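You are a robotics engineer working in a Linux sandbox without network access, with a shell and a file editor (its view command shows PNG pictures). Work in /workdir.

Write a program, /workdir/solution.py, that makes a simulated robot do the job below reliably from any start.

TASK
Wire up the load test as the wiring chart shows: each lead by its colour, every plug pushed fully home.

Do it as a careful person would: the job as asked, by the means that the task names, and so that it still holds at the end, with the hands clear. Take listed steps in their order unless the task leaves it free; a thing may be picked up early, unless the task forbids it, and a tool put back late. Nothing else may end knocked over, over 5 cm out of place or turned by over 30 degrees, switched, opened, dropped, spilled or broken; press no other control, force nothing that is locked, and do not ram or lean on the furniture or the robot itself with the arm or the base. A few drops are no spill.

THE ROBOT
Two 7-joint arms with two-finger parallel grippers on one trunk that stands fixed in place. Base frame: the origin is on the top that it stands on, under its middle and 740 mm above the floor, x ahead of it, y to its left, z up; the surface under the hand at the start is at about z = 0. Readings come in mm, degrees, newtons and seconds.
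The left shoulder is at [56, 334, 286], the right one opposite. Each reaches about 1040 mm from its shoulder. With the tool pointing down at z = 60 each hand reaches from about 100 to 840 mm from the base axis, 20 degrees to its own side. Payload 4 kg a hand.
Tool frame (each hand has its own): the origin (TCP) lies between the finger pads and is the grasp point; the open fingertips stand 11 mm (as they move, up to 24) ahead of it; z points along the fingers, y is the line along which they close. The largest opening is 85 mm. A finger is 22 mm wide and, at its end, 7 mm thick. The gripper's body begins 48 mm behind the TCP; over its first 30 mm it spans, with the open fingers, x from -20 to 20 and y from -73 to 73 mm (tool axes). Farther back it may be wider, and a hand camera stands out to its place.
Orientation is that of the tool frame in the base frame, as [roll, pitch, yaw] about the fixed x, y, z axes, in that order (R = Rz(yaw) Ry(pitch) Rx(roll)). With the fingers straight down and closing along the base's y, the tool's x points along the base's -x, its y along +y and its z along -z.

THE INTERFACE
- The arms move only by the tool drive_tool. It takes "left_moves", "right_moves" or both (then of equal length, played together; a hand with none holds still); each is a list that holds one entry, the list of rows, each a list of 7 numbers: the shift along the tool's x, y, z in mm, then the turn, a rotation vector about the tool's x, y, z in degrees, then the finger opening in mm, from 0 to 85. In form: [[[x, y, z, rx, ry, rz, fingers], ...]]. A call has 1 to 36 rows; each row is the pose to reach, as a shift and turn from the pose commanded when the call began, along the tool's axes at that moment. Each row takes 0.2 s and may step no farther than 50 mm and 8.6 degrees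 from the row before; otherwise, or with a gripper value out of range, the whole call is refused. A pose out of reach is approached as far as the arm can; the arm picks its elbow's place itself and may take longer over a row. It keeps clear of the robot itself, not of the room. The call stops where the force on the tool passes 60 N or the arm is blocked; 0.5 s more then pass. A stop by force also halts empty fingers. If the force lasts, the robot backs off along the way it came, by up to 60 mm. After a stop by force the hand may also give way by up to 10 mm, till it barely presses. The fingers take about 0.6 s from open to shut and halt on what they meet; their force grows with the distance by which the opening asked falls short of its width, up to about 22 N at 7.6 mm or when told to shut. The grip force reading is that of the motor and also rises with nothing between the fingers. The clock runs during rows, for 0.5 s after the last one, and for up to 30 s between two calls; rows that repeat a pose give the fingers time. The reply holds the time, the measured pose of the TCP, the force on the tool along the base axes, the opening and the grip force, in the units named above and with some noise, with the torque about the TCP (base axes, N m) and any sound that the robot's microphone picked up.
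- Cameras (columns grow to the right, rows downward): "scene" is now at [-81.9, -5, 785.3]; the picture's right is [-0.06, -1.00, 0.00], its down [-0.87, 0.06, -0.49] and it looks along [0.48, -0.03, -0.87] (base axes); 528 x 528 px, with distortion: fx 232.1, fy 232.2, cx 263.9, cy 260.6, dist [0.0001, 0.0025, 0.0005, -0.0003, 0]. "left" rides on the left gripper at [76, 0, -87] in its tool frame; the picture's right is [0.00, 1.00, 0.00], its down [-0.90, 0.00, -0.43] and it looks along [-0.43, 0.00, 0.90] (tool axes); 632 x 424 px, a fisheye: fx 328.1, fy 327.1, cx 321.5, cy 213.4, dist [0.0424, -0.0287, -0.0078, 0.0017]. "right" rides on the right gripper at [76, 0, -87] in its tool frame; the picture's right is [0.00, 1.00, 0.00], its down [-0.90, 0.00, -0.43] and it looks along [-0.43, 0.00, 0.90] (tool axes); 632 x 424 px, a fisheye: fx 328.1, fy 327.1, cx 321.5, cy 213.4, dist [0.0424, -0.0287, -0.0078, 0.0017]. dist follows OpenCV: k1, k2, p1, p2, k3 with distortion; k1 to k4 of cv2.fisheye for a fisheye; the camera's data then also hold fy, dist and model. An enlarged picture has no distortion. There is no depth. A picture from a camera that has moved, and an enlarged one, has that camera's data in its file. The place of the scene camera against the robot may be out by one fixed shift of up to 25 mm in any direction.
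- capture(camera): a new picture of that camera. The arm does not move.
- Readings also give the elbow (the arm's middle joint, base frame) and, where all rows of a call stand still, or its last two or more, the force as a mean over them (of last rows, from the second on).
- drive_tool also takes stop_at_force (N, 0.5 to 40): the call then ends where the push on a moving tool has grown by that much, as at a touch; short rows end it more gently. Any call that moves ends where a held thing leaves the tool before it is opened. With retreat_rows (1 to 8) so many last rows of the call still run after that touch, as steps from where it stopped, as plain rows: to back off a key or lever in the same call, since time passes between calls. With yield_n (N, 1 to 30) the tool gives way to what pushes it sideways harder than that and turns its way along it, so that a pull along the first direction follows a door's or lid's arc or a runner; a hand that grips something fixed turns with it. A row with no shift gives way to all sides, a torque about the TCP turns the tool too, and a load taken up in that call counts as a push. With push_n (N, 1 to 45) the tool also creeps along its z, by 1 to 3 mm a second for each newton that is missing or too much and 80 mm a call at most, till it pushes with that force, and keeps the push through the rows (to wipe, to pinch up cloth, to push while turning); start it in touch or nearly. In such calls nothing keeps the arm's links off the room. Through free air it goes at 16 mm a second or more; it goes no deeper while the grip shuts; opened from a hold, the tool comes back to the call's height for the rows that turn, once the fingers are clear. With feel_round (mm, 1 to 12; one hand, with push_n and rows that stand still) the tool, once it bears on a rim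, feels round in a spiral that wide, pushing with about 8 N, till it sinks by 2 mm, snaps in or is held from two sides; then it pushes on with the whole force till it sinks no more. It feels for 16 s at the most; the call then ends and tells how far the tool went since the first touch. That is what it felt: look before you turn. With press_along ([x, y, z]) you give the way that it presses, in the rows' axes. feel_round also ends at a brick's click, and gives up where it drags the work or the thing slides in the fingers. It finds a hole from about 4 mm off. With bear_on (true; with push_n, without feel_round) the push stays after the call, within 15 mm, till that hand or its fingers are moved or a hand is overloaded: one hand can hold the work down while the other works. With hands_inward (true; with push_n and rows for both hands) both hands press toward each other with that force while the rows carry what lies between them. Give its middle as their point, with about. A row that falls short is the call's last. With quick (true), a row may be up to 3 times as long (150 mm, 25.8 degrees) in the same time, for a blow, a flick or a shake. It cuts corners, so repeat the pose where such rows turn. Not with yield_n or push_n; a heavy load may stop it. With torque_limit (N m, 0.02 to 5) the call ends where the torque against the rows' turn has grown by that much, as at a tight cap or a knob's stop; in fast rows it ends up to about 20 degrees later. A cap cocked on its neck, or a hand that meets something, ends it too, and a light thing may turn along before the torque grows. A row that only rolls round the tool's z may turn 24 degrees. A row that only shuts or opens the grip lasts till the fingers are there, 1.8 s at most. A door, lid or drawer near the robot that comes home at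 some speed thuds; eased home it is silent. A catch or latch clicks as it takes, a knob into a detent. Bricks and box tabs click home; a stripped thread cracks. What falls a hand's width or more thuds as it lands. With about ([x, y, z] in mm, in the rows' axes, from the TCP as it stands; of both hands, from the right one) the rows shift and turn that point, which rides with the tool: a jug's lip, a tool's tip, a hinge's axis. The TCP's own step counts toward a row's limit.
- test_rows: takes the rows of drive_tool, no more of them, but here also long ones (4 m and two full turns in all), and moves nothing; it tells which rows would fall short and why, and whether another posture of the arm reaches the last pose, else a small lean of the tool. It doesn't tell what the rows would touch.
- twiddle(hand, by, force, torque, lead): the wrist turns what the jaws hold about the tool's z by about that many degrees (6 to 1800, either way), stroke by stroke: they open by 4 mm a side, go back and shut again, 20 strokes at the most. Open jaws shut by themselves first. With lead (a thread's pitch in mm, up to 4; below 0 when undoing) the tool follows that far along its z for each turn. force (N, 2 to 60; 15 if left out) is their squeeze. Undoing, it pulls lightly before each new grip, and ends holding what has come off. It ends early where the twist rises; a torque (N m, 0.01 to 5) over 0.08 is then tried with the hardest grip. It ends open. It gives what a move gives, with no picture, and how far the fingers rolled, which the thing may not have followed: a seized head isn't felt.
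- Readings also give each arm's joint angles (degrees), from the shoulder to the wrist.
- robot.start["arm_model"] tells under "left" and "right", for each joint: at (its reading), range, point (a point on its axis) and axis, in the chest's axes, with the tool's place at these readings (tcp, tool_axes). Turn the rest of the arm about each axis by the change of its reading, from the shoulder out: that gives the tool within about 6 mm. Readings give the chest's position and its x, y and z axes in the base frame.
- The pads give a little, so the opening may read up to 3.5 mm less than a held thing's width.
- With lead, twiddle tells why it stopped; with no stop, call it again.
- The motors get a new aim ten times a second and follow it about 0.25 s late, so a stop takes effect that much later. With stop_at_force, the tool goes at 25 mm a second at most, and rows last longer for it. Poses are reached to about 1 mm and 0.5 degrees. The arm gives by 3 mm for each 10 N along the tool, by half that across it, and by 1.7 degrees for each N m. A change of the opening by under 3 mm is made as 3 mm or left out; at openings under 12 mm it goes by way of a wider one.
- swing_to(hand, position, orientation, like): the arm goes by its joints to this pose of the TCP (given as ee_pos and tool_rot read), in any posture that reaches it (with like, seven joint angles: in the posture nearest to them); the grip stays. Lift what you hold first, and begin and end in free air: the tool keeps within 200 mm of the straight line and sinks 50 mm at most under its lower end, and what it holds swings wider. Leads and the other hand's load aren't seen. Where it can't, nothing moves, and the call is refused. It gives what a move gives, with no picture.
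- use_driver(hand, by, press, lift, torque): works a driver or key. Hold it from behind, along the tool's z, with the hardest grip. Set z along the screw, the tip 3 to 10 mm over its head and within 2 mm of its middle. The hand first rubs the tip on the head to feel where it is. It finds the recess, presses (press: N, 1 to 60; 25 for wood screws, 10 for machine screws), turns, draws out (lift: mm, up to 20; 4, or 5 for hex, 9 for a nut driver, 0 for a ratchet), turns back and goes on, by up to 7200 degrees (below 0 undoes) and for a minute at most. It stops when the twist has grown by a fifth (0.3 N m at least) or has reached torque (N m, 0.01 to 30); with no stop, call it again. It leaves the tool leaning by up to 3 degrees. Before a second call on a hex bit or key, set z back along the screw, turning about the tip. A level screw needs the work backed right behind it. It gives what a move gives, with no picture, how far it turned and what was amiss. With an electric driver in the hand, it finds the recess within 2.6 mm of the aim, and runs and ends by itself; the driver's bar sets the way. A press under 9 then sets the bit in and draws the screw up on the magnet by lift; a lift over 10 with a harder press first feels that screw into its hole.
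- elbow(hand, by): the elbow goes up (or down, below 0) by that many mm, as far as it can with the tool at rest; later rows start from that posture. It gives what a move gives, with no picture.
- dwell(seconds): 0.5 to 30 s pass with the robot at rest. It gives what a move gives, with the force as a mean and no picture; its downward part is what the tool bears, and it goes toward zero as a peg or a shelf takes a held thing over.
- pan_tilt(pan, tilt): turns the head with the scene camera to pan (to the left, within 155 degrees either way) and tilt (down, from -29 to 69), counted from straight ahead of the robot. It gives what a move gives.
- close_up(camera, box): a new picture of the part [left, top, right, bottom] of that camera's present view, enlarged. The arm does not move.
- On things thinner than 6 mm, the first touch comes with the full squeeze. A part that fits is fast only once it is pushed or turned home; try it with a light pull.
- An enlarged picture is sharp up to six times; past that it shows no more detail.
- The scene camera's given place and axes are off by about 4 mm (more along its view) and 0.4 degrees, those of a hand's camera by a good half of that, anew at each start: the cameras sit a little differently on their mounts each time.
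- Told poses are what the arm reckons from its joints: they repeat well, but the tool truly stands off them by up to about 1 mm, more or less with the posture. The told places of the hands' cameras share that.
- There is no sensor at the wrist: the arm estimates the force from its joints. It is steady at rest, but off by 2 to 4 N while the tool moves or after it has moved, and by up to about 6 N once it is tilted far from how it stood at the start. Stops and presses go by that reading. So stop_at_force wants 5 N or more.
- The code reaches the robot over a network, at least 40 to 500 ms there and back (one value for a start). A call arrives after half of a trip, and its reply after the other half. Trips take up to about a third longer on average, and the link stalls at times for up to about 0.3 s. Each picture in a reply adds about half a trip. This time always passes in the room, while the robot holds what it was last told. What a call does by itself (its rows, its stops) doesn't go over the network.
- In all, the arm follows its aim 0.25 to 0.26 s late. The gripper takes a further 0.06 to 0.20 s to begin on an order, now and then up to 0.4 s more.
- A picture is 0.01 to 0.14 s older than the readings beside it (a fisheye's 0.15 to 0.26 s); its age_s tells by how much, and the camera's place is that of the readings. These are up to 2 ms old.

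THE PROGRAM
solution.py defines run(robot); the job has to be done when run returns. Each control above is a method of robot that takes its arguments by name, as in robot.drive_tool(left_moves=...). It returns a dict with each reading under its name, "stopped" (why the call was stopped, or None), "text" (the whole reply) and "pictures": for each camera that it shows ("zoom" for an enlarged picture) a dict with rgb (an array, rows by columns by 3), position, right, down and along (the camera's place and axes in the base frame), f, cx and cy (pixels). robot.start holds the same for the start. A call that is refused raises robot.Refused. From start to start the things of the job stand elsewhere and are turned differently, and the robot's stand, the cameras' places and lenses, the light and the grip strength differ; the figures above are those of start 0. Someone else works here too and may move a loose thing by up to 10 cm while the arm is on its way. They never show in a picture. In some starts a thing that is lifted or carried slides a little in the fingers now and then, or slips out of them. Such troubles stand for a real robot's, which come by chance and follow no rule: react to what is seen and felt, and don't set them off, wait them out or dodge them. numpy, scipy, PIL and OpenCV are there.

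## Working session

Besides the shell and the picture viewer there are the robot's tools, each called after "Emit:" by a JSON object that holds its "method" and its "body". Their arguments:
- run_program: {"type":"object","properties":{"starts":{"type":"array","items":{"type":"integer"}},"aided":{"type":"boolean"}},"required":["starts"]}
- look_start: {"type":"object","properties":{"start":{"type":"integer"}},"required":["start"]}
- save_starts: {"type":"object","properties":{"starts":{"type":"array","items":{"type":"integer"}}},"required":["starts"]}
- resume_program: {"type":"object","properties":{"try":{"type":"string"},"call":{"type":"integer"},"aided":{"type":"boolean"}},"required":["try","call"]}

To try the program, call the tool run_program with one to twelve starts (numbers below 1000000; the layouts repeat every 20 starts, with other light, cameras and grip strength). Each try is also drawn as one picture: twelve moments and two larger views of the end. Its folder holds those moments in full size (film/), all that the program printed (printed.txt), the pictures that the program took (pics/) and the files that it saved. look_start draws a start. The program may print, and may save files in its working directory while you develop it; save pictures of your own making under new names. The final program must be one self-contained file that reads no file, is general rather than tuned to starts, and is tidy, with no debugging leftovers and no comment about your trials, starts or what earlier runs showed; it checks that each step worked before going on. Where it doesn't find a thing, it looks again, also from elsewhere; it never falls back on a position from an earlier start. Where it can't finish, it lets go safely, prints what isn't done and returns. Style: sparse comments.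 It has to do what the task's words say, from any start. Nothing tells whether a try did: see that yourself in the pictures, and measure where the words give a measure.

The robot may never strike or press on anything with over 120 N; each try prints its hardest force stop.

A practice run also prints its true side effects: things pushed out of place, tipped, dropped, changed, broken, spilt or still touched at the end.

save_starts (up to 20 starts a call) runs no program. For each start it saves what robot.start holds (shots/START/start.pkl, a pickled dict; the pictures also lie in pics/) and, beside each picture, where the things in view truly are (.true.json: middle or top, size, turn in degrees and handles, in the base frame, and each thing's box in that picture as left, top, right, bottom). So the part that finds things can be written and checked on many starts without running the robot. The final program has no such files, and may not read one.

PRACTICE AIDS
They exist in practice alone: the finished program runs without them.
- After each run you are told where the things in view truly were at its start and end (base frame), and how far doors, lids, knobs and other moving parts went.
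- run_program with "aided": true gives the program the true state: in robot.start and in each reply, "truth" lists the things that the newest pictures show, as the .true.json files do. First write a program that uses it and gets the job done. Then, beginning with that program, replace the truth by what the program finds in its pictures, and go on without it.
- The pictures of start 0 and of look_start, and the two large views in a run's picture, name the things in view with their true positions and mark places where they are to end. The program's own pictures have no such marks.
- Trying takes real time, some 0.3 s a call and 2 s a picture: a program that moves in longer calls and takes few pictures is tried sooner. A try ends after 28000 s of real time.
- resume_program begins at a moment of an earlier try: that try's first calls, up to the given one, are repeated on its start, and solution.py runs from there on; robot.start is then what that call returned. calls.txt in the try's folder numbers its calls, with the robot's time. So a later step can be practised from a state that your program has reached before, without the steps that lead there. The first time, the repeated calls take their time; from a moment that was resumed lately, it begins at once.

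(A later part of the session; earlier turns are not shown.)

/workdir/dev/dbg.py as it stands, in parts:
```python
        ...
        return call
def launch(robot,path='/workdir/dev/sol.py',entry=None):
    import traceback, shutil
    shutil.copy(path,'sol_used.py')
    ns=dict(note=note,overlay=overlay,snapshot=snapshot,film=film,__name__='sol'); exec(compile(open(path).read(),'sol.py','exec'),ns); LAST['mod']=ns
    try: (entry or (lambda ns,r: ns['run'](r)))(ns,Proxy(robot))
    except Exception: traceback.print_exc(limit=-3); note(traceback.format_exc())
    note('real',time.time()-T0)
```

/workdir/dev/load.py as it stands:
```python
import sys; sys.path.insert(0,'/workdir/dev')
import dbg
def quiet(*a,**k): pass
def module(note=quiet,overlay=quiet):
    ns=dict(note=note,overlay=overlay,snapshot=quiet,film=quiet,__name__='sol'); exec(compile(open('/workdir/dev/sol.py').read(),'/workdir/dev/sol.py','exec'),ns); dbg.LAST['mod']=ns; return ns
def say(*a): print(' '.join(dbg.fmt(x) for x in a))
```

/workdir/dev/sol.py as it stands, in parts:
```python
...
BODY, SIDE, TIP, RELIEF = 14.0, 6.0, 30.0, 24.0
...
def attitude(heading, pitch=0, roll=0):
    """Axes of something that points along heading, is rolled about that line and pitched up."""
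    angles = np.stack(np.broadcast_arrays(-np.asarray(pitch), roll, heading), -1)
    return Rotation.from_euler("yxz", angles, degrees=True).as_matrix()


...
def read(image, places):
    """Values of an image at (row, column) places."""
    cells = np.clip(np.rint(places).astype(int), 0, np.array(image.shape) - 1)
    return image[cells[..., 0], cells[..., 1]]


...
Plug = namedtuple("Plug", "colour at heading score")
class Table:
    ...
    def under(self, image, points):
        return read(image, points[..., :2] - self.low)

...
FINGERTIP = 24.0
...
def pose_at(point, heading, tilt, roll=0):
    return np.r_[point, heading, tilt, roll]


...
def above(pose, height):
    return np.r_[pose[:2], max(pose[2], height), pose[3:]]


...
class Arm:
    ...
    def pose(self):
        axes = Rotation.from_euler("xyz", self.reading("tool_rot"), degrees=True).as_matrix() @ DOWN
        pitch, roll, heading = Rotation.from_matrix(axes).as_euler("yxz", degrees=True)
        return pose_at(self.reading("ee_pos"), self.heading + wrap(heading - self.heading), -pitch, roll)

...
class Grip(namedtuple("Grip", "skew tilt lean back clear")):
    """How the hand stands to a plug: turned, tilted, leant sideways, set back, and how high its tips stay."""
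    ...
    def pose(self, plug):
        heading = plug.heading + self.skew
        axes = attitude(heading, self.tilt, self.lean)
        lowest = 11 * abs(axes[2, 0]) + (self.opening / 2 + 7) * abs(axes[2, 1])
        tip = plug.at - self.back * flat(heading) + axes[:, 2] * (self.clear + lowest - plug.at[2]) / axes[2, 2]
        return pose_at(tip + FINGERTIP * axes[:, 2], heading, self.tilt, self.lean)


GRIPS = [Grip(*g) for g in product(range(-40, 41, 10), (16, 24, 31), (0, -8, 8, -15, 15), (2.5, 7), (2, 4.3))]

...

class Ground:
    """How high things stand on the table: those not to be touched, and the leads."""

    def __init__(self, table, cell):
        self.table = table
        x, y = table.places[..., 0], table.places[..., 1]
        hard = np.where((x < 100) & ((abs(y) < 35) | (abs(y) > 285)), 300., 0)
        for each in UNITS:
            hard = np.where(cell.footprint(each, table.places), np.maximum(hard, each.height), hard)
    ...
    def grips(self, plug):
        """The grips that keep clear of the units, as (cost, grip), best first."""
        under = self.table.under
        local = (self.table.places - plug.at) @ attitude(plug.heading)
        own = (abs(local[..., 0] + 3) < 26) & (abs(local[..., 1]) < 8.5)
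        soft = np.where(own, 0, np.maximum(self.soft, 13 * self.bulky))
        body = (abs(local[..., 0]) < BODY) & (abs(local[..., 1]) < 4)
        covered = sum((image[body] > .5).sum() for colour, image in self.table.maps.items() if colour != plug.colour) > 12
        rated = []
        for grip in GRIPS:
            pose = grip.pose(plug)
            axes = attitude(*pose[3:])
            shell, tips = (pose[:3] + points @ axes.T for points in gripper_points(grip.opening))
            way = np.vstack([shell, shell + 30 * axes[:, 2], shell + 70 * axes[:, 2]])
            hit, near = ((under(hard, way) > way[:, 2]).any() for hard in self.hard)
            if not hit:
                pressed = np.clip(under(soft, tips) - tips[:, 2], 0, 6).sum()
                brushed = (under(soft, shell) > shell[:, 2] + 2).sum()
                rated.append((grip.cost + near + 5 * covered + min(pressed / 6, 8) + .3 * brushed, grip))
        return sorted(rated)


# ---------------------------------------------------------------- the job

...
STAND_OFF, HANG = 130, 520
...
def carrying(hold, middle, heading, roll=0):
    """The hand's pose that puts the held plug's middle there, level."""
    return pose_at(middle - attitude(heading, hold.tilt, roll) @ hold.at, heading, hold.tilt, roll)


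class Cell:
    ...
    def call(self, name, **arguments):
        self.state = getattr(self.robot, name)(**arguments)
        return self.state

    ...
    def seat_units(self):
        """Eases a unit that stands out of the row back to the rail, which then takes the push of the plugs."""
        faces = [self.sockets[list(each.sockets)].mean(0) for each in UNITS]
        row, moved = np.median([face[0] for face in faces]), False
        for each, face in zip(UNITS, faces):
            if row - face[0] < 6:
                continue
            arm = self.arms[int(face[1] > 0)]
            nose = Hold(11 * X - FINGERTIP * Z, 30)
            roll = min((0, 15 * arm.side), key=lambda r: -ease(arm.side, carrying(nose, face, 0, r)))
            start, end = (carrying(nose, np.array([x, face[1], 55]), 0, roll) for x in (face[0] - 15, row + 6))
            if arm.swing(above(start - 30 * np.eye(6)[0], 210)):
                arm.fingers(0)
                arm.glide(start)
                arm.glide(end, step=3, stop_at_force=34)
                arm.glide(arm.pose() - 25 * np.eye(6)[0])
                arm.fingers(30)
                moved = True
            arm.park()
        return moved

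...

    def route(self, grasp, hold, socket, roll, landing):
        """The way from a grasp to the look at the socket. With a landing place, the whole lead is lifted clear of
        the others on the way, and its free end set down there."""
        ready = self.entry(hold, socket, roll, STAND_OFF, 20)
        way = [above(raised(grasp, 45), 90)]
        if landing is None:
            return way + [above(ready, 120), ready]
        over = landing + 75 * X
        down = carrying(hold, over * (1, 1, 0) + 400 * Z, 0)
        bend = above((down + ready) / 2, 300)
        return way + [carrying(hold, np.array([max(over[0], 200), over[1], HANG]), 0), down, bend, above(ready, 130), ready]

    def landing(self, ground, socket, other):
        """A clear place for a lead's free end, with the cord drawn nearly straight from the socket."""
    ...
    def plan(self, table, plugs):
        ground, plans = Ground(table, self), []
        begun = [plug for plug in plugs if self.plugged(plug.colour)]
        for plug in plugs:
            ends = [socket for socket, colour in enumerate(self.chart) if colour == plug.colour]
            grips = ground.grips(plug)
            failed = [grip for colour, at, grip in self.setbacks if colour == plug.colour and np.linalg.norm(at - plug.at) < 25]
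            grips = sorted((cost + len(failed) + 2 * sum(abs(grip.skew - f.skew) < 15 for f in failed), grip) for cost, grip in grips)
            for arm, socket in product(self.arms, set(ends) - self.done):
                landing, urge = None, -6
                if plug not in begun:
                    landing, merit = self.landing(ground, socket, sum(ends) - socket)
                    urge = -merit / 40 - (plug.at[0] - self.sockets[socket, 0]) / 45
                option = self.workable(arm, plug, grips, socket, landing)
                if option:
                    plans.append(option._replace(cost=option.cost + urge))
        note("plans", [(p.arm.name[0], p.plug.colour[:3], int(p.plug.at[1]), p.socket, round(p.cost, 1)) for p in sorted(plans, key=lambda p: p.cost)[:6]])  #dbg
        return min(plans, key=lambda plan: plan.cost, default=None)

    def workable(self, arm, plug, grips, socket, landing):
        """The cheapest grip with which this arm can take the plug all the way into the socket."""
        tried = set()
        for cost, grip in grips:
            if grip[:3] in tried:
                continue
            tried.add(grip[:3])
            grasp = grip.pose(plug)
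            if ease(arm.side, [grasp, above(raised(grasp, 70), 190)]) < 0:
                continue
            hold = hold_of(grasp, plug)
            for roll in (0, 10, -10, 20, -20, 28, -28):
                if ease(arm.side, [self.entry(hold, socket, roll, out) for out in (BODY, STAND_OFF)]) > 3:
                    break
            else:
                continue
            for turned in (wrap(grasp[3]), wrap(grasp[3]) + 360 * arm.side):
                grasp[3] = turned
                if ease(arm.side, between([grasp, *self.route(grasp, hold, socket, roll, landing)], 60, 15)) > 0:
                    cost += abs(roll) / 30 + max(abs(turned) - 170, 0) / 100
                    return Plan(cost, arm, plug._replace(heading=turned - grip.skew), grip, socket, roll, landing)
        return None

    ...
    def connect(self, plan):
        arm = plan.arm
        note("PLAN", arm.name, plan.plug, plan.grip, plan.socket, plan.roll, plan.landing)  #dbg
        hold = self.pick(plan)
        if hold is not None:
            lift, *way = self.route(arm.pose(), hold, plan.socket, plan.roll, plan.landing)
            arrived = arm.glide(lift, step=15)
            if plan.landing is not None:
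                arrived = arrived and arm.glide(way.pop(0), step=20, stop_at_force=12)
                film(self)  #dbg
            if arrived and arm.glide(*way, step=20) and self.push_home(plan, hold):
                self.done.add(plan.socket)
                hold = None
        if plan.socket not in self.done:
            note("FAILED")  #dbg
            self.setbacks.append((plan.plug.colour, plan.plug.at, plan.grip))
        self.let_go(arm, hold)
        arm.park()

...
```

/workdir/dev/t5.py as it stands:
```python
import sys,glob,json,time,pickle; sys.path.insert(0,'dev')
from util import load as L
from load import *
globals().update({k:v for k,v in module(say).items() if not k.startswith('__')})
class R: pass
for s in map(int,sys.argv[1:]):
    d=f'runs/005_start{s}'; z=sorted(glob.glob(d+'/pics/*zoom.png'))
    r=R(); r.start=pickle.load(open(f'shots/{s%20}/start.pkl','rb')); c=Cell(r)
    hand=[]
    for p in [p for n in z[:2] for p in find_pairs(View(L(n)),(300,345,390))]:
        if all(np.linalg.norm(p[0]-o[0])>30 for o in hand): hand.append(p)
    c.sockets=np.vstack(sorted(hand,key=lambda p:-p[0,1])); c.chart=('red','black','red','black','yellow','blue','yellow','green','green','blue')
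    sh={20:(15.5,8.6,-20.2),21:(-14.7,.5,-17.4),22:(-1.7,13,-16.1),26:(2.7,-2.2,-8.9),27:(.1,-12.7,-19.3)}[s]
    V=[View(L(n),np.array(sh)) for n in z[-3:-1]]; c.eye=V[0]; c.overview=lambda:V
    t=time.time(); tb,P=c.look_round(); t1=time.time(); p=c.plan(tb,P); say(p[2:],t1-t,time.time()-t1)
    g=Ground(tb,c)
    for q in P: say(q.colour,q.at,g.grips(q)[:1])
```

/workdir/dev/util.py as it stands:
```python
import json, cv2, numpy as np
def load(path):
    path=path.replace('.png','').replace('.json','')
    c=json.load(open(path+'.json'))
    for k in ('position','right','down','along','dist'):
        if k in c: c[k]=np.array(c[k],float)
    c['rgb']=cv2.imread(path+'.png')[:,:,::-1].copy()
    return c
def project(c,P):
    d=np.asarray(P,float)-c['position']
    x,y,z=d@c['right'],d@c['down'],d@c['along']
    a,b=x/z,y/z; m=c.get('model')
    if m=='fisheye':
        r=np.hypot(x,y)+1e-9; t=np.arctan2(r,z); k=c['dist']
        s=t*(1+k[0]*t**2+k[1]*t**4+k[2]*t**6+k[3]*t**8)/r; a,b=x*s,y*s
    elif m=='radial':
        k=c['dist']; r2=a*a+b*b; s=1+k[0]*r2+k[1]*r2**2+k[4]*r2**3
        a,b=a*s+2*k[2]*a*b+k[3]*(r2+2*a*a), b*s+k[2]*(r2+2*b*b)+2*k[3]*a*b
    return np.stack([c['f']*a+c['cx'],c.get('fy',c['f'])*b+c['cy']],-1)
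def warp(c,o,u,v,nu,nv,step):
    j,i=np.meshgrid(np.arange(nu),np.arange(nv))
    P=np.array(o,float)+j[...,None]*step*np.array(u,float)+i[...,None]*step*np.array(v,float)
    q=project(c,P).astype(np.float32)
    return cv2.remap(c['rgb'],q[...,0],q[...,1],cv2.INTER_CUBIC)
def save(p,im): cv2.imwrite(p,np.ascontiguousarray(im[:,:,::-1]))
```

```bash
cd /workdir; python - <<'E'
s=open('dev/sol.py').read()
s=s.replace('''        over = landing + 75 * X
        down = carrying(hold, over * (1, 1, 0) + 400 * Z, 0)
        bend = above((down + ready) / 2, 300)
        return way + [carrying(hold, np.array([max(over[0], 200), over[1], HANG]), 0), down, bend, above(ready, 130), ready]
''','''        high = pose_at((260, landing[1] / 2, HANG), 0, 26, -20 * side)
        down = carrying(hold, landing + (75, 0, 400), 0)
        return way + [high, down, above((down + ready) / 2, 310), above(ready, 130), ready]
''')
s=s.replace("def route(self, grasp,","def route(self, side, grasp,").replace("self.route(grasp,","self.route(arm.side, grasp,").replace("self.route(arm.pose(),","self.route(arm.side, arm.pose(),")
s=s.replace("(0, 15 * arm.side)","(0, -15 * arm.side)")
open('dev/sol.py','w').write(s)
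E
python dev/t5.py 20 27 | grep -v "^plugs"
```

```text
plans ((l blu 231 5 0.80) (r red -129 0 0.80) (r gre -198 7 0.80) (r red 291 0 1.0) (l blu 231 9 1.0) (r red -129 2 1.1))
((blue [265.0 231.0 6.0] 72.0 0.97) (0 16 0 2.5 2) 5 0 [75.2 -200.9 0.00]) 1.9 16.7
red [299.0 -129.0 6.0] ((0.60 (20 16 0 2.5 2)))
red [313.0 291.0 6.0] ((1.1 (-30 24 0 2.5 2)))
yellow [121.6 136.0 6.0] ((0.84 (30 16 0 2.5 2)))
yellow [206.4 -276.0 6.0] ((0.00 (0 16 0 2.5 2)))
green [291.0 -198.0 6.0] ((0.00 (0 16 0 2.5 2)))
green [327.0 222.0 6.0] ((2.1 (-10 16 -15 2.5 4.3)))
blue [144.0 -173.0 6.0] ((0.00 (0 16 0 2.5 2)))
blue [265.0 231.0 6.0] ((0.00 (0 16 0 2.5 2)))
black [228.0 -119.0 6.0] ((0.00 (0 16 0 2.5 2)))
black [146.2 291.0 6.0] ((0.09 (10 16 0 2.5 2)))
plans ((r red -186 0 0.60) (r red -186 2 0.70) (l yel -404 6 1.0) (l yel -404 4 1.0) (l red 237 2 1.2) (l blu 74 5 1.3))
((red [297.0 -186.0 6.0] -84.0 0.91) (10 24 0 2.5 2) 0 0 [116.9 -90.4 0.00]) 2.5 11.8
red [273.0 237.0 6.0] ((0.00 (0 16 0 2.5 2)))
red [297.0 -186.0 6.0] ((0.32 (10 24 0 2.5 2)))
yellow [196.4 -11.0 6.0] ((0.30 (0 16 0 2.5 4.3)))
yellow [295.0 -404.0 6.0] ((0.32 (10 24 0 2.5 2)))
green [339.0 -327.0 6.0] ((3.1 (40 31 8 7 2)))
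green [314.8 96.0 6.0] ((1.8 (-10 16 -15 2.5 2)))
blue [251.0 74.0 6.0] ((0.00 (0 16 0 2.5 2)))
blue [234.0 -351.0 6.0] ((0.00 (0 16 0 2.5 2)))
black [204.0 -228.0 6.0] ((0.00 (0 16 0 2.5 2)))
black [142.0 188.9 6.0] ((0.00 (0 16 0 2.5 2)))
```

```bash
cd /workdir; python - <<'E'
s=open('dev/sol.py').read()
a=s.index('GRIPS = [Grip'); b=s.index('class Ground:')
s=s[:a]+'''    def points(self):
        """Points on the hand's outside, and on the area that its tips sweep, in the axes of a plug at the origin."""
        half, levels = self.opening / 2, np.arange(0, 131, 10.)
        steps = (0, 12, 50, 72, 100, 130)
        deep = np.interp(levels, steps, (11, 11, 16, 20, 20, 40))
        wide = np.interp(levels, steps, (half + 7, half + 15, half + 38, 60 + half / 4, 64 + half / 4, 45))
        shell = [(i * d, j * w, z) for z, d, w in zip(levels, deep, wide) for i in (-1, 0, 1) for j in (-1, 1)]
        shell += product((-98, -76, -54), (-24, 0, 24), (95,))
        across = np.linspace(7.5, half + 8, 6)
        tips = list(product(np.linspace(-11, 11, 9), np.r_[across, -across], (0,)))
        way = np.vstack([np.array(shell) + lift * Z for lift in (0, 30, 70)])
        pose = self.pose(Plug(None, SIDE * Z, 0, 0))
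        return [pose[:3] + (points - FINGERTIP * Z) @ attitude(*pose[3:]).T for points in (way, np.array(tips))]


GRIPS = [Grip(*g) for g in product(range(-40, 41, 10), (16, 24, 31), (0, -8, 8, -15, 15), (2.5, 7), (2, 4.3))]
SHELLS, TIPS = (np.array(points) for points in zip(*(grip.points() for grip in GRIPS)))


'''+s[b:]
s=s.replace("self.tilt, self.lean)\n\n\n    def points","self.tilt, self.lean)\n\n    def points")
a=s.index('        rated = []'); b=s.index('# ---------------------------------------------------------------- the job')
s=s[:a]+'''        shells, tips = (plug.at * (1, 1, 0) + points @ attitude(plug.heading).T for points in (SHELLS, TIPS))
        hit, near = ((under(hard, shells) > shells[..., 2]).any(1) for hard in self.hard)
        pressed = np.clip(under(soft, tips) - tips[..., 2], 0, 6).sum(1)
        brushed = (under(soft, shells) > shells[..., 2] + 2).sum(1)
        costs = near + 5 * covered + np.minimum(pressed / 6, 8) + .3 * brushed
        return sorted((grip.cost + cost, grip) for grip, cost, barred in zip(GRIPS, costs, hit) if not barred)


'''+s[b:]
s=s.replace('''            for arm, socket in product(self.arms, set(ends) - self.done):
                landing, urge = None, -6''','''            for arm, socket in product(self.arms, set(ends) - self.done):
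                landing, urge = None, -8''')
s=s.replace('''            if grip[:3] in tried:
                continue
''','''            if grip[:3] in tried or len(tried) > 40:
                continue
''')
open('dev/sol.py','w').write(s)
E
python dev/t5.py 20 | grep -v "^plugs" | head -5
```

```text
plans ((l blu 231 5 0.80) (r red -129 0 0.80) (r gre -198 7 0.80) (r red 291 0 1.0) (l blu 231 9 1.0) (r red -129 2 1.1))
((blue [265.0 231.0 6.0] 72.0 0.97) (0 16 0 2.5 2) 5 0 [75.2 -200.9 0.00]) 1.7 4.1
red [299.0 -129.0 6.0] ((0.60 (20 16 0 2.5 2)))
red [313.0 291.0 6.0] ((1.1 (-30 24 0 2.5 2)))
yellow [121.6 136.0 6.0] ((0.84 (30 16 0 2.5 2)))
```

Emit:
{"method": "run_program", "body": {"starts": [0,2,7,14], "aided": true}}

```text
start 0: the program ran to its end; ended at 21 s after 10 calls; force stops 0; side effects: none; picture: runs/007_start0/film.png
truly, at the start (base frame, mm): red test lead middle [301.0, 82.0, 3.0]; red plug middle [312.0, 297.0, 6.0], turned 144.0 degrees; red plug middle [299.0, -133.0, 6.0], turned -93.0 degrees; black test lead middle [175.0, 86.0, 3.0]; black plug middle [144.0, 297.0, 6.0], turned -158.0 degrees; black plug middle [229.0, -122.0, 6.0], turned -49.0 degrees; yellow test lead middle [161.0, -71.0, 2.0]; yellow plug middle [119.0, 138.0, 6.0], turned -148.0 degrees; yellow plug middle [207.0, -279.0, 6.0], turned -84.0 degrees; green test lead middle [310.0, 12.0, 2.0]; green plug middle [326.0, 226.0, 6.0], turned 62.0 degrees; green plug middle [291.0, -201.0, 6.0], turned -161.0 degrees; blue test lead middle [207.0, 27.0, 3.0]; blue plug middle [264.0, 233.0, 6.0], turned 45.0 degrees; blue plug middle [143.0, -178.0, 6.0], turned -108.0 degrees; dummy load middle [423.0, -235.0, 55.0], turned -90.0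 degrees
truly, at the end (base frame, mm): red test lead middle [301.0, 82.0, 3.0]; red plug middle [312.0, 297.0, 6.0], turned 144.0 degrees; red plug middle [299.0, -133.0, 6.0], turned -93.0 degrees; black test lead middle [175.0, 86.0, 3.0]; black plug middle [144.0, 297.0, 6.0], turned -158.0 degrees; black plug middle [229.0, -122.0, 6.0], turned -49.0 degrees; yellow test lead middle [161.0, -71.0, 2.0]; yellow plug middle [119.0, 138.0, 6.0], turned -148.0 degrees; yellow plug middle [207.0, -279.0, 6.0], turned -84.0 degrees; green test lead middle [310.0, 12.0, 2.0]; green plug middle [326.0, 226.0, 6.0], turned 62.0 degrees; green plug middle [291.0, -201.0, 6.0], turned -161.0 degrees; blue test lead middle [207.0, 27.0, 3.0]; blue plug middle [264.0, 233.0, 6.0], turned 45.0 degrees; blue plug middle [143.0, -178.0, 6.0], turned -108.0 degrees; board fixture middle [423.0, 103.0, 44.0], turned -90.0 degrees
Traceback (most recent call last):
  File "sol.py", line 419, in park
    here = self.pose()
  File "sol.py", line 372, in pose
    axes = Rotation.from_euler("xyz", self.reading("tool_rot"), degrees=True).as_matrix() @ DOWN
                                      ~~~~~~~~~~~~^^^^^^^^^^^^
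  File "sol.py", line 369, in reading
    return np.array(self.cell.state[f"{self.name}_{name}"], float)
                    ~~~~~~~~~~~~~~~^^^^^^^^^^^^^^^^^^^^^^^
KeyError: 'left_tool_rot'

start 2: the program ran to its end; ended at 21 s after 10 calls; force stops 0; side effects: none; picture: runs/007_start2/film.png
truly, at the start (base frame, mm): red test lead middle [289.0, 17.0, 2.0]; red plug middle [287.0, 232.0, 6.0], turned 76.0 degrees; red plug middle [290.0, -198.0, 6.0], turned 49.0 degrees; black test lead middle [198.0, 123.0, 2.0]; black plug middle [180.0, 337.0, 6.0], turned 130.0 degrees; black plug middle [216.0, -91.0, 6.0], turned 79.0 degrees; yellow test lead middle [151.0, 50.0, 2.0]; yellow plug middle [152.0, 265.0, 6.0], turned 139.0 degrees; yellow plug middle [149.0, -165.0, 6.0], turned 117.0 degrees; green test lead middle [326.0, -34.0, 2.0]; green plug middle [324.0, 181.0, 6.0], turned 51.0 degrees; green plug middle [330.0, -249.0, 6.0], turned 91.0 degrees; blue test lead middle [250.0, -61.0, 2.0]; blue plug middle [250.0, 154.0, 6.0], turned 114.0 degrees; blue plug middle [248.0, -276.0, 6.0], turned 55.0 degrees; bench supply middle [401.0, 288.0, 58.0], turned -89.0 degrees
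truly, at the end (base frame, mm): red test lead middle [289.0, 17.0, 2.0]; red plug middle [287.0, 232.0, 6.0], turned 76.0 degrees; red plug middle [290.0, -198.0, 6.0], turned 49.0 degrees; black test lead middle [198.0, 123.0, 2.0]; black plug middle [180.0, 337.0, 6.0], turned 130.0 degrees; black plug middle [216.0, -91.0, 6.0], turned 79.0 degrees; yellow test lead middle [151.0, 50.0, 2.0]; yellow plug middle [152.0, 265.0, 6.0], turned 139.0 degrees; yellow plug middle [149.0, -165.0, 6.0], turned 117.0 degrees; green test lead middle [326.0, -34.0, 2.0]; green plug middle [324.0, 181.0, 6.0], turned 51.0 degrees; green plug middle [330.0, -249.0, 6.0], turned 91.0 degrees; blue test lead middle [250.0, -61.0, 2.0]; blue plug middle [250.0, 154.0, 6.0], turned 114.0 degrees; blue plug middle [248.0, -276.0, 6.0], turned 55.0 degrees; board fixture middle [423.0, 103.0, 44.0], turned -90.0 degrees
Traceback (most recent call last):
  File "sol.py", line 419, in park
    here = self.pose()
  File "sol.py", line 372, in pose
    axes = Rotation.from_euler("xyz", self.reading("tool_rot"), degrees=True).as_matrix() @ DOWN
                                      ~~~~~~~~~~~~^^^^^^^^^^^^
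  File "sol.py", line 369, in reading
    return np.array(self.cell.state[f"{self.name}_{name}"], float)
                    ~~~~~~~~~~~~~~~^^^^^^^^^^^^^^^^^^^^^^^
KeyError: 'left_tool_rot'

start 7: the program ran to its end; ended at 19 s after 10 calls; force stops 0; side effects: none; picture: runs/007_start7/film.png
truly, at the start (base frame, mm): red test lead middle [286.0, 23.0, 2.0]; red plug middle [274.0, 237.0, 6.0], turned 79.0 degrees; red plug middle [298.0, -192.0, 6.0], turned 52.0 degrees; black test lead middle [175.0, -21.0, 2.0]; black plug middle [143.0, 191.0, 6.0], turned 114.0 degrees; black plug middle [206.0, -234.0, 6.0], turned 73.0 degrees; yellow test lead middle [237.0, -210.0, 4.0]; yellow plug middle [198.0, -9.0, 6.0], turned -99.0 degrees; yellow plug middle [296.0, -410.0, 6.0], turned 3.0 degrees; green test lead middle [327.0, -118.0, 2.0]; green plug middle [315.0, 96.0, 6.0], turned 53.0 degrees; green plug middle [340.0, -333.0, 6.0], turned 93.0 degrees; blue test lead middle [244.0, -140.0, 2.0]; blue plug middle [252.0, 75.0, 6.0], turned 106.0 degrees; blue plug middle [234.0, -355.0, 6.0], turned 60.0 degrees; dummy load middle [423.0, -335.0, 55.0], turned -90.0 degrees
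truly, at the end (base frame, mm): red test lead middle [286.0, 23.0, 2.0]; red plug middle [274.0, 237.0, 6.0], turned 79.0 degrees; red plug middle [298.0, -192.0, 6.0], turned 52.0 degrees; black test lead middle [175.0, -21.0, 2.0]; black plug middle [143.0, 191.0, 6.0], turned 114.0 degrees; black plug middle [206.0, -234.0, 6.0], turned 73.0 degrees; yellow test lead middle [237.0, -210.0, 4.0]; yellow plug middle [198.0, -9.0, 6.0], turned -99.0 degrees; yellow plug middle [296.0, -410.0, 6.0], turned 3.0 degrees; green test lead middle [327.0, -118.0, 2.0]; green plug middle [315.0, 96.0, 6.0], turned 53.0 degrees; green plug middle [340.0, -333.0, 6.0], turned 93.0 degrees; blue test lead middle [244.0, -140.0, 2.0]; blue plug middle [252.0, 75.0, 6.0], turned 106.0 degrees; blue plug middle [234.0, -355.0, 6.0], turned 60.0 degrees; board fixture middle [423.0, 3.0, 44.0], turned -90.0 degrees
Traceback (most recent call last):
  File "sol.py", line 419, in park
    here = self.pose()
  File "sol.py", line 372, in pose
    axes = Rotation.from_euler("xyz", self.reading("tool_rot"), degrees=True).as_matrix() @ DOWN
                                      ~~~~~~~~~~~~^^^^^^^^^^^^
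  File "sol.py", line 369, in reading
    return np.array(self.cell.state[f"{self.name}_{name}"], float)
                    ~~~~~~~~~~~~~~~^^^^^^^^^^^^^^^^^^^^^^^
KeyError: 'left_tool_rot'

start 14: the program ran to its end; ended at 29 s after 10 calls; force stops 0; side effects: none; picture: runs/007_start14/film.png
truly, at the start (base frame, mm): red test lead middle [292.0, -21.0, 3.0]; red plug middle [316.0, 192.0, 6.0], turned 127.0 degrees; red plug middle [255.0, -233.0, 6.0], turned -103.0 degrees; black test lead middle [178.0, -2.0, 2.0]; black plug middle [183.0, 212.0, 6.0], turned 149.0 degrees; black plug middle [173.0, -217.0, 6.0], turned 57.0 degrees; yellow test lead middle [181.0, -127.0, 3.0]; yellow plug middle [161.0, 86.0, 6.0], turned 147.0 degrees; yellow plug middle [200.0, -341.0, 6.0], turned -5.0 degrees; green test lead middle [336.0, -134.0, 2.0]; green plug middle [339.0, 80.0, 6.0], turned 49.0 degrees; green plug middle [334.0, -350.0, 6.0], turned 89.0 degrees; blue test lead middle [274.0, -196.0, 2.0]; blue plug middle [256.0, 16.0, 6.0], turned -129.0 degrees; blue plug middle [296.0, -409.0, 6.0], turned -132.0 degrees; dummy load middle [423.0, -335.0, 55.0], turned -90.0 degrees
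truly, at the end (base frame, mm): red test lead middle [292.0, -21.0, 3.0]; red plug middle [316.0, 192.0, 6.0], turned 127.0 degrees; red plug middle [255.0, -233.0, 6.0], turned -103.0 degrees; black test lead middle [178.0, -2.0, 2.0]; black plug middle [183.0, 212.0, 6.0], turned 149.0 degrees; black plug middle [173.0, -217.0, 6.0], turned 57.0 degrees; yellow test lead middle [181.0, -127.0, 3.0]; yellow plug middle [161.0, 86.0, 6.0], turned 147.0 degrees; yellow plug middle [200.0, -341.0, 6.0], turned -5.0 degrees; green test lead middle [336.0, -134.0, 2.0]; green plug middle [339.0, 80.0, 6.0], turned 49.0 degrees; green plug middle [334.0, -350.0, 6.0], turned 89.0 degrees; blue test lead middle [274.0, -196.0, 2.0]; blue plug middle [256.0, 16.0, 6.0], turned -129.0 degrees; blue plug middle [296.0, -409.0, 6.0], turned -132.0 degrees; board fixture middle [423.0, 3.0, 44.0], turned -90.0 degrees
Traceback (most recent call last):
  File "sol.py", line 419, in park
    here = self.pose()
  File "sol.py", line 372, in pose
    axes = Rotation.from_euler("xyz", self.reading("tool_rot"), degrees=True).as_matrix() @ DOWN
                                      ~~~~~~~~~~~~^^^^^^^^^^^^
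  File "sol.py", line 369, in reading
    return np.array(self.cell.state[f"{self.name}_{name}"], float)
                    ~~~~~~~~~~~~~~~^^^^^^^^^^^^^^^^^^^^^^^
KeyError: 'left_tool_rot'
```

```bash
cd /workdir; python - <<'E'
s=open('dev/sol.py').read()
s=s.replace("self.state = getattr(self.robot, name)(**arguments)","self.state = {**self.state, **getattr(self.robot, name)(**arguments)}")
open('dev/sol.py','w').write(s)
E
```

```text
(no output)
```

Emit:
{"method": "run_program", "body": {"starts": [0], "aided": true}}

```text
start 0: the program ran to its end; ended at 54 s after 23 calls; force stops 0; side effects: rig red lead b is still touched; rig green lead is still touched; picture: runs/008_start0/film.png
truly, at the start (base frame, mm): red test lead middle [301.0, 82.0, 3.0]; red plug middle [312.0, 297.0, 6.0], turned 144.0 degrees; red plug middle [299.0, -133.0, 6.0], turned -93.0 degrees; black test lead middle [175.0, 86.0, 3.0]; black plug middle [144.0, 297.0, 6.0], turned -158.0 degrees; black plug middle [229.0, -122.0, 6.0], turned -49.0 degrees; yellow test lead middle [161.0, -71.0, 2.0]; yellow plug middle [119.0, 138.0, 6.0], turned -148.0 degrees; yellow plug middle [207.0, -279.0, 6.0], turned -84.0 degrees; green test lead middle [310.0, 12.0, 2.0]; green plug middle [326.0, 226.0, 6.0], turned 62.0 degrees; green plug middle [291.0, -201.0, 6.0], turned -161.0 degrees; blue test lead middle [207.0, 27.0, 3.0]; blue plug middle [264.0, 233.0, 6.0], turned 45.0 degrees; blue plug middle [143.0, -178.0, 6.0], turned -108.0 degrees; dummy load middle [423.0, -235.0, 55.0], turned -90.0 degrees
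truly, at the end (base frame, mm): red test lead middle [295.0, 77.0, 3.0]; red plug middle [312.0, 292.0, 6.0], turned 72.0 degrees; red plug middle [301.0, -135.0, 10.0], turned -73.0 degrees; black test lead middle [175.0, 86.0, 3.0]; black plug middle [144.0, 297.0, 6.0], turned -158.0 degrees; black plug middle [229.0, -122.0, 6.0], turned -49.0 degrees; yellow test lead middle [161.0, -71.0, 2.0]; yellow plug middle [119.0, 138.0, 6.0], turned -148.0 degrees; yellow plug middle [207.0, -279.0, 6.0], turned -84.0 degrees; green test lead middle [305.0, 13.0, 2.0]; green plug middle [326.0, 226.0, 6.0], turned 70.0 degrees; green plug middle [291.0, -201.0, 6.0], turned 86.0 degrees; blue test lead middle [207.0, 27.0, 3.0]; blue plug middle [264.0, 233.0, 6.0], turned 45.0 degrees; blue plug middle [143.0, -178.0, 6.0], turned -108.0 degrees; bench ammeter middle [423.0, -77.0, 50.0], turned -90.0 degrees
Traceback (most recent call last):
  File "/workdir/dev/dbg.py", line 9, in note
    with open('log.txt','a') as f: f.write('%03d '%CALLS[0]+' '.join(fmt(x) for x in a)+'\n')
                                                            ~~~~~~~~^^^^^^^^^^^^^^^^^^^
  File "/workdir/dev/dbg.py", line 9, in <genexpr>
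    with open('log.txt','a') as f: f.write('%03d '%CALLS[0]+' '.join(fmt(x) for x in a)+'\n')
                                                                     ~~~^^^
  File "/workdir/dev/dbg.py", line 4, in fmt
    if isinstance(v,np.ndarray): return '['+' '.join(fmt(x) for x in v)+']'
                                                                     ^
TypeError: iteration over a 0-d array
```

```bash
cd /workdir; sed -i 's/    if isinstance(v,np.ndarray): return/    if isinstance(v,np.ndarray) and v.ndim==0: v=float(v)\n    if isinstance(v,np.ndarray): return/' dev/dbg.py; cat runs/008_start0/log.txt | head -9 | cut -c1-400; tail -7 runs/008_start0/moves.txt
```

```text
008 pairs [[380.8 169.5 380.8 126.7] [380.8 65.3 380.8 22.6] [380.8 306.3 380.8 257.3] [381.1 -224.4 381.1 -273.4] [381.1 -62.9 381.1 -111.9]]
014 sockets [-5.9 9.4 -9.1] 5 [367.1 310.8 367.1 262.7 367.6 176.9 367.6 135.0 367.8 74.9 368.0 33.1 371.6 -53.8 371.8 -102.2 372.0 -212.8 372.3 -260.7]
017 plugs ((red [300.0 -130.0] 270.0 0.94) (red [312.2 296.0] 84.0 0.91) (yel [207.4 -279.0] 282.0 0.97) (yel [119.6 136.0] 102.0 0.96) (gre [327.0 226.0] 84.0 0.91) (gre [292.0 -199.0] 276.0 0.91) (blu [144.0 -176.0] 258.0 0.98) (blu [263.6 231.9] 72.0 0.96) (bla [228.0 -119.0] 282.0 0.93) (bla [142.5 294.7] 102.0 0.78))
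017 plans ((r red -130 0 0.70) (r gre -199 7 0.90) (r red -130 2 0.90) (l blu 231 5 1.0) (r red 295 0 1.0) (l blu 231 9 1.2))
017 PLAN right (red [300.0 -130.0 6.0] -90.0 0.94) (20 16 0 2.5 2) 0 0 [68.7 109.5 0.00]
020 closely [0.79 -3.4 0.00] -2.9 0.96 at [300.6 -136.4 6.0]
020    err [1.6 -3.4 0.00]
023 Traceback (most recent call last):
  File "/workdir/dev/dbg.py", line 48, in launch
012 27 swing r [335.3 -97.3 229.8] F[-0.30 0.30 0.70] g29.9 q[ 21   9 -28 114  15  52 122] el[ 124 -311  700]  
014 30 swing r [420.2 -395.2 492.2] F[0.40 1.9 1.1] g29.9 q[ 14 -12  10  90  16  75 151] el[ -26 -357  696]  
018 46 swing r [290.8 -104.1 189.7] F[-0.60 0.50 0.80] g29.9 q[ 44  18 -15 112  19  62  40] el[ 156 -244  686]  
019 48 drive r [290.0 -103.2 95.4] F[-0.60 1.0 1.5] g29.9 q[ 47  28 -12 118  26  46  30] el[ 201 -185  654]  
021 49 drive r [296.1 -118.6 52.3] F[-0.60 1.0 1.1] g29.9 q[ 47  34  -9 121  29  38  26] el[ 224 -160  634]  
022 51 drive r [297.9 -124.7 28.1] F[-0.20 0.40 1.6] g29.9 q[ 47  37  -7 123  32  33  24] el[ 234 -145  622] {'stop_at_force': 10} 
023 54 drive r [297.9 -124.7 28.3] F[0.30 -0.10 1.7] g11.9 q[ 47  37  -7 123  32  33  24] el[ 235 -147  621]  
```

Emit:
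{"method": "run_program", "body": {"starts": [0], "aided": true}}

```text
start 0: the program ran to its end; ended at 858 s after 324 calls; force stops 0; side effects: none; picture: runs/009_start0/film.png
truly, at the start (base frame, mm): red test lead middle [301.0, 82.0, 3.0]; red plug middle [312.0, 297.0, 6.0], turned 144.0 degrees; red plug middle [299.0, -133.0, 6.0], turned -93.0 degrees; black test lead middle [175.0, 86.0, 3.0]; black plug middle [144.0, 297.0, 6.0], turned -158.0 degrees; black plug middle [229.0, -122.0, 6.0], turned -49.0 degrees; yellow test lead middle [161.0, -71.0, 2.0]; yellow plug middle [119.0, 138.0, 6.0], turned -148.0 degrees; yellow plug middle [207.0, -279.0, 6.0], turned -84.0 degrees; green test lead middle [310.0, 12.0, 2.0]; green plug middle [326.0, 226.0, 6.0], turned 62.0 degrees; green plug middle [291.0, -201.0, 6.0], turned -161.0 degrees; blue test lead middle [207.0, 27.0, 3.0]; blue plug middle [264.0, 233.0, 6.0], turned 45.0 degrees; blue plug middle [143.0, -178.0, 6.0], turned -108.0 degrees; dummy load middle [423.0, -235.0, 55.0], turned -90.0 degrees
truly, at the end (base frame, mm): red test lead middle [97.0, 200.0, 4.0]; red plug middle [135.0, 22.0, 6.0], turned 37.0 degrees; red plug middle [218.0, 271.0, 6.0], turned 44.0 degrees; black test lead middle [218.0, 221.0, 8.0]; black plug middle [240.0, 233.0, 7.0], turned 86.0 degrees; black plug middle [358.0, 133.0, 36.0], turned 107.0 degrees; yellow test lead middle [249.0, 17.0, 13.0]; yellow plug middle [358.0, -56.0, 36.0], turned 48.0 degrees; yellow plug middle [358.0, 73.0, 36.0], turned 103.0 degrees; green test lead middle [95.0, -70.0, 7.0]; green plug middle [95.0, -248.0, 6.0], turned 20.0 degrees; green plug middle [231.0, -31.0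, 9.0], turned 35.0 degrees; blue test lead middle [275.0, -112.0, 13.0]; blue plug middle [358.0, 31.0, 36.0], turned 25.0 degrees; blue plug middle [357.0, -259.0, 36.0], turned 175.0 degrees; bench supply middle [424.0, 285.0, 58.0], turned -90.0 degrees
Not done: red lead not in the supply; black lead not in the supply; red lead not in the board; green lead not in the ammeter; green lead not in the load.
```

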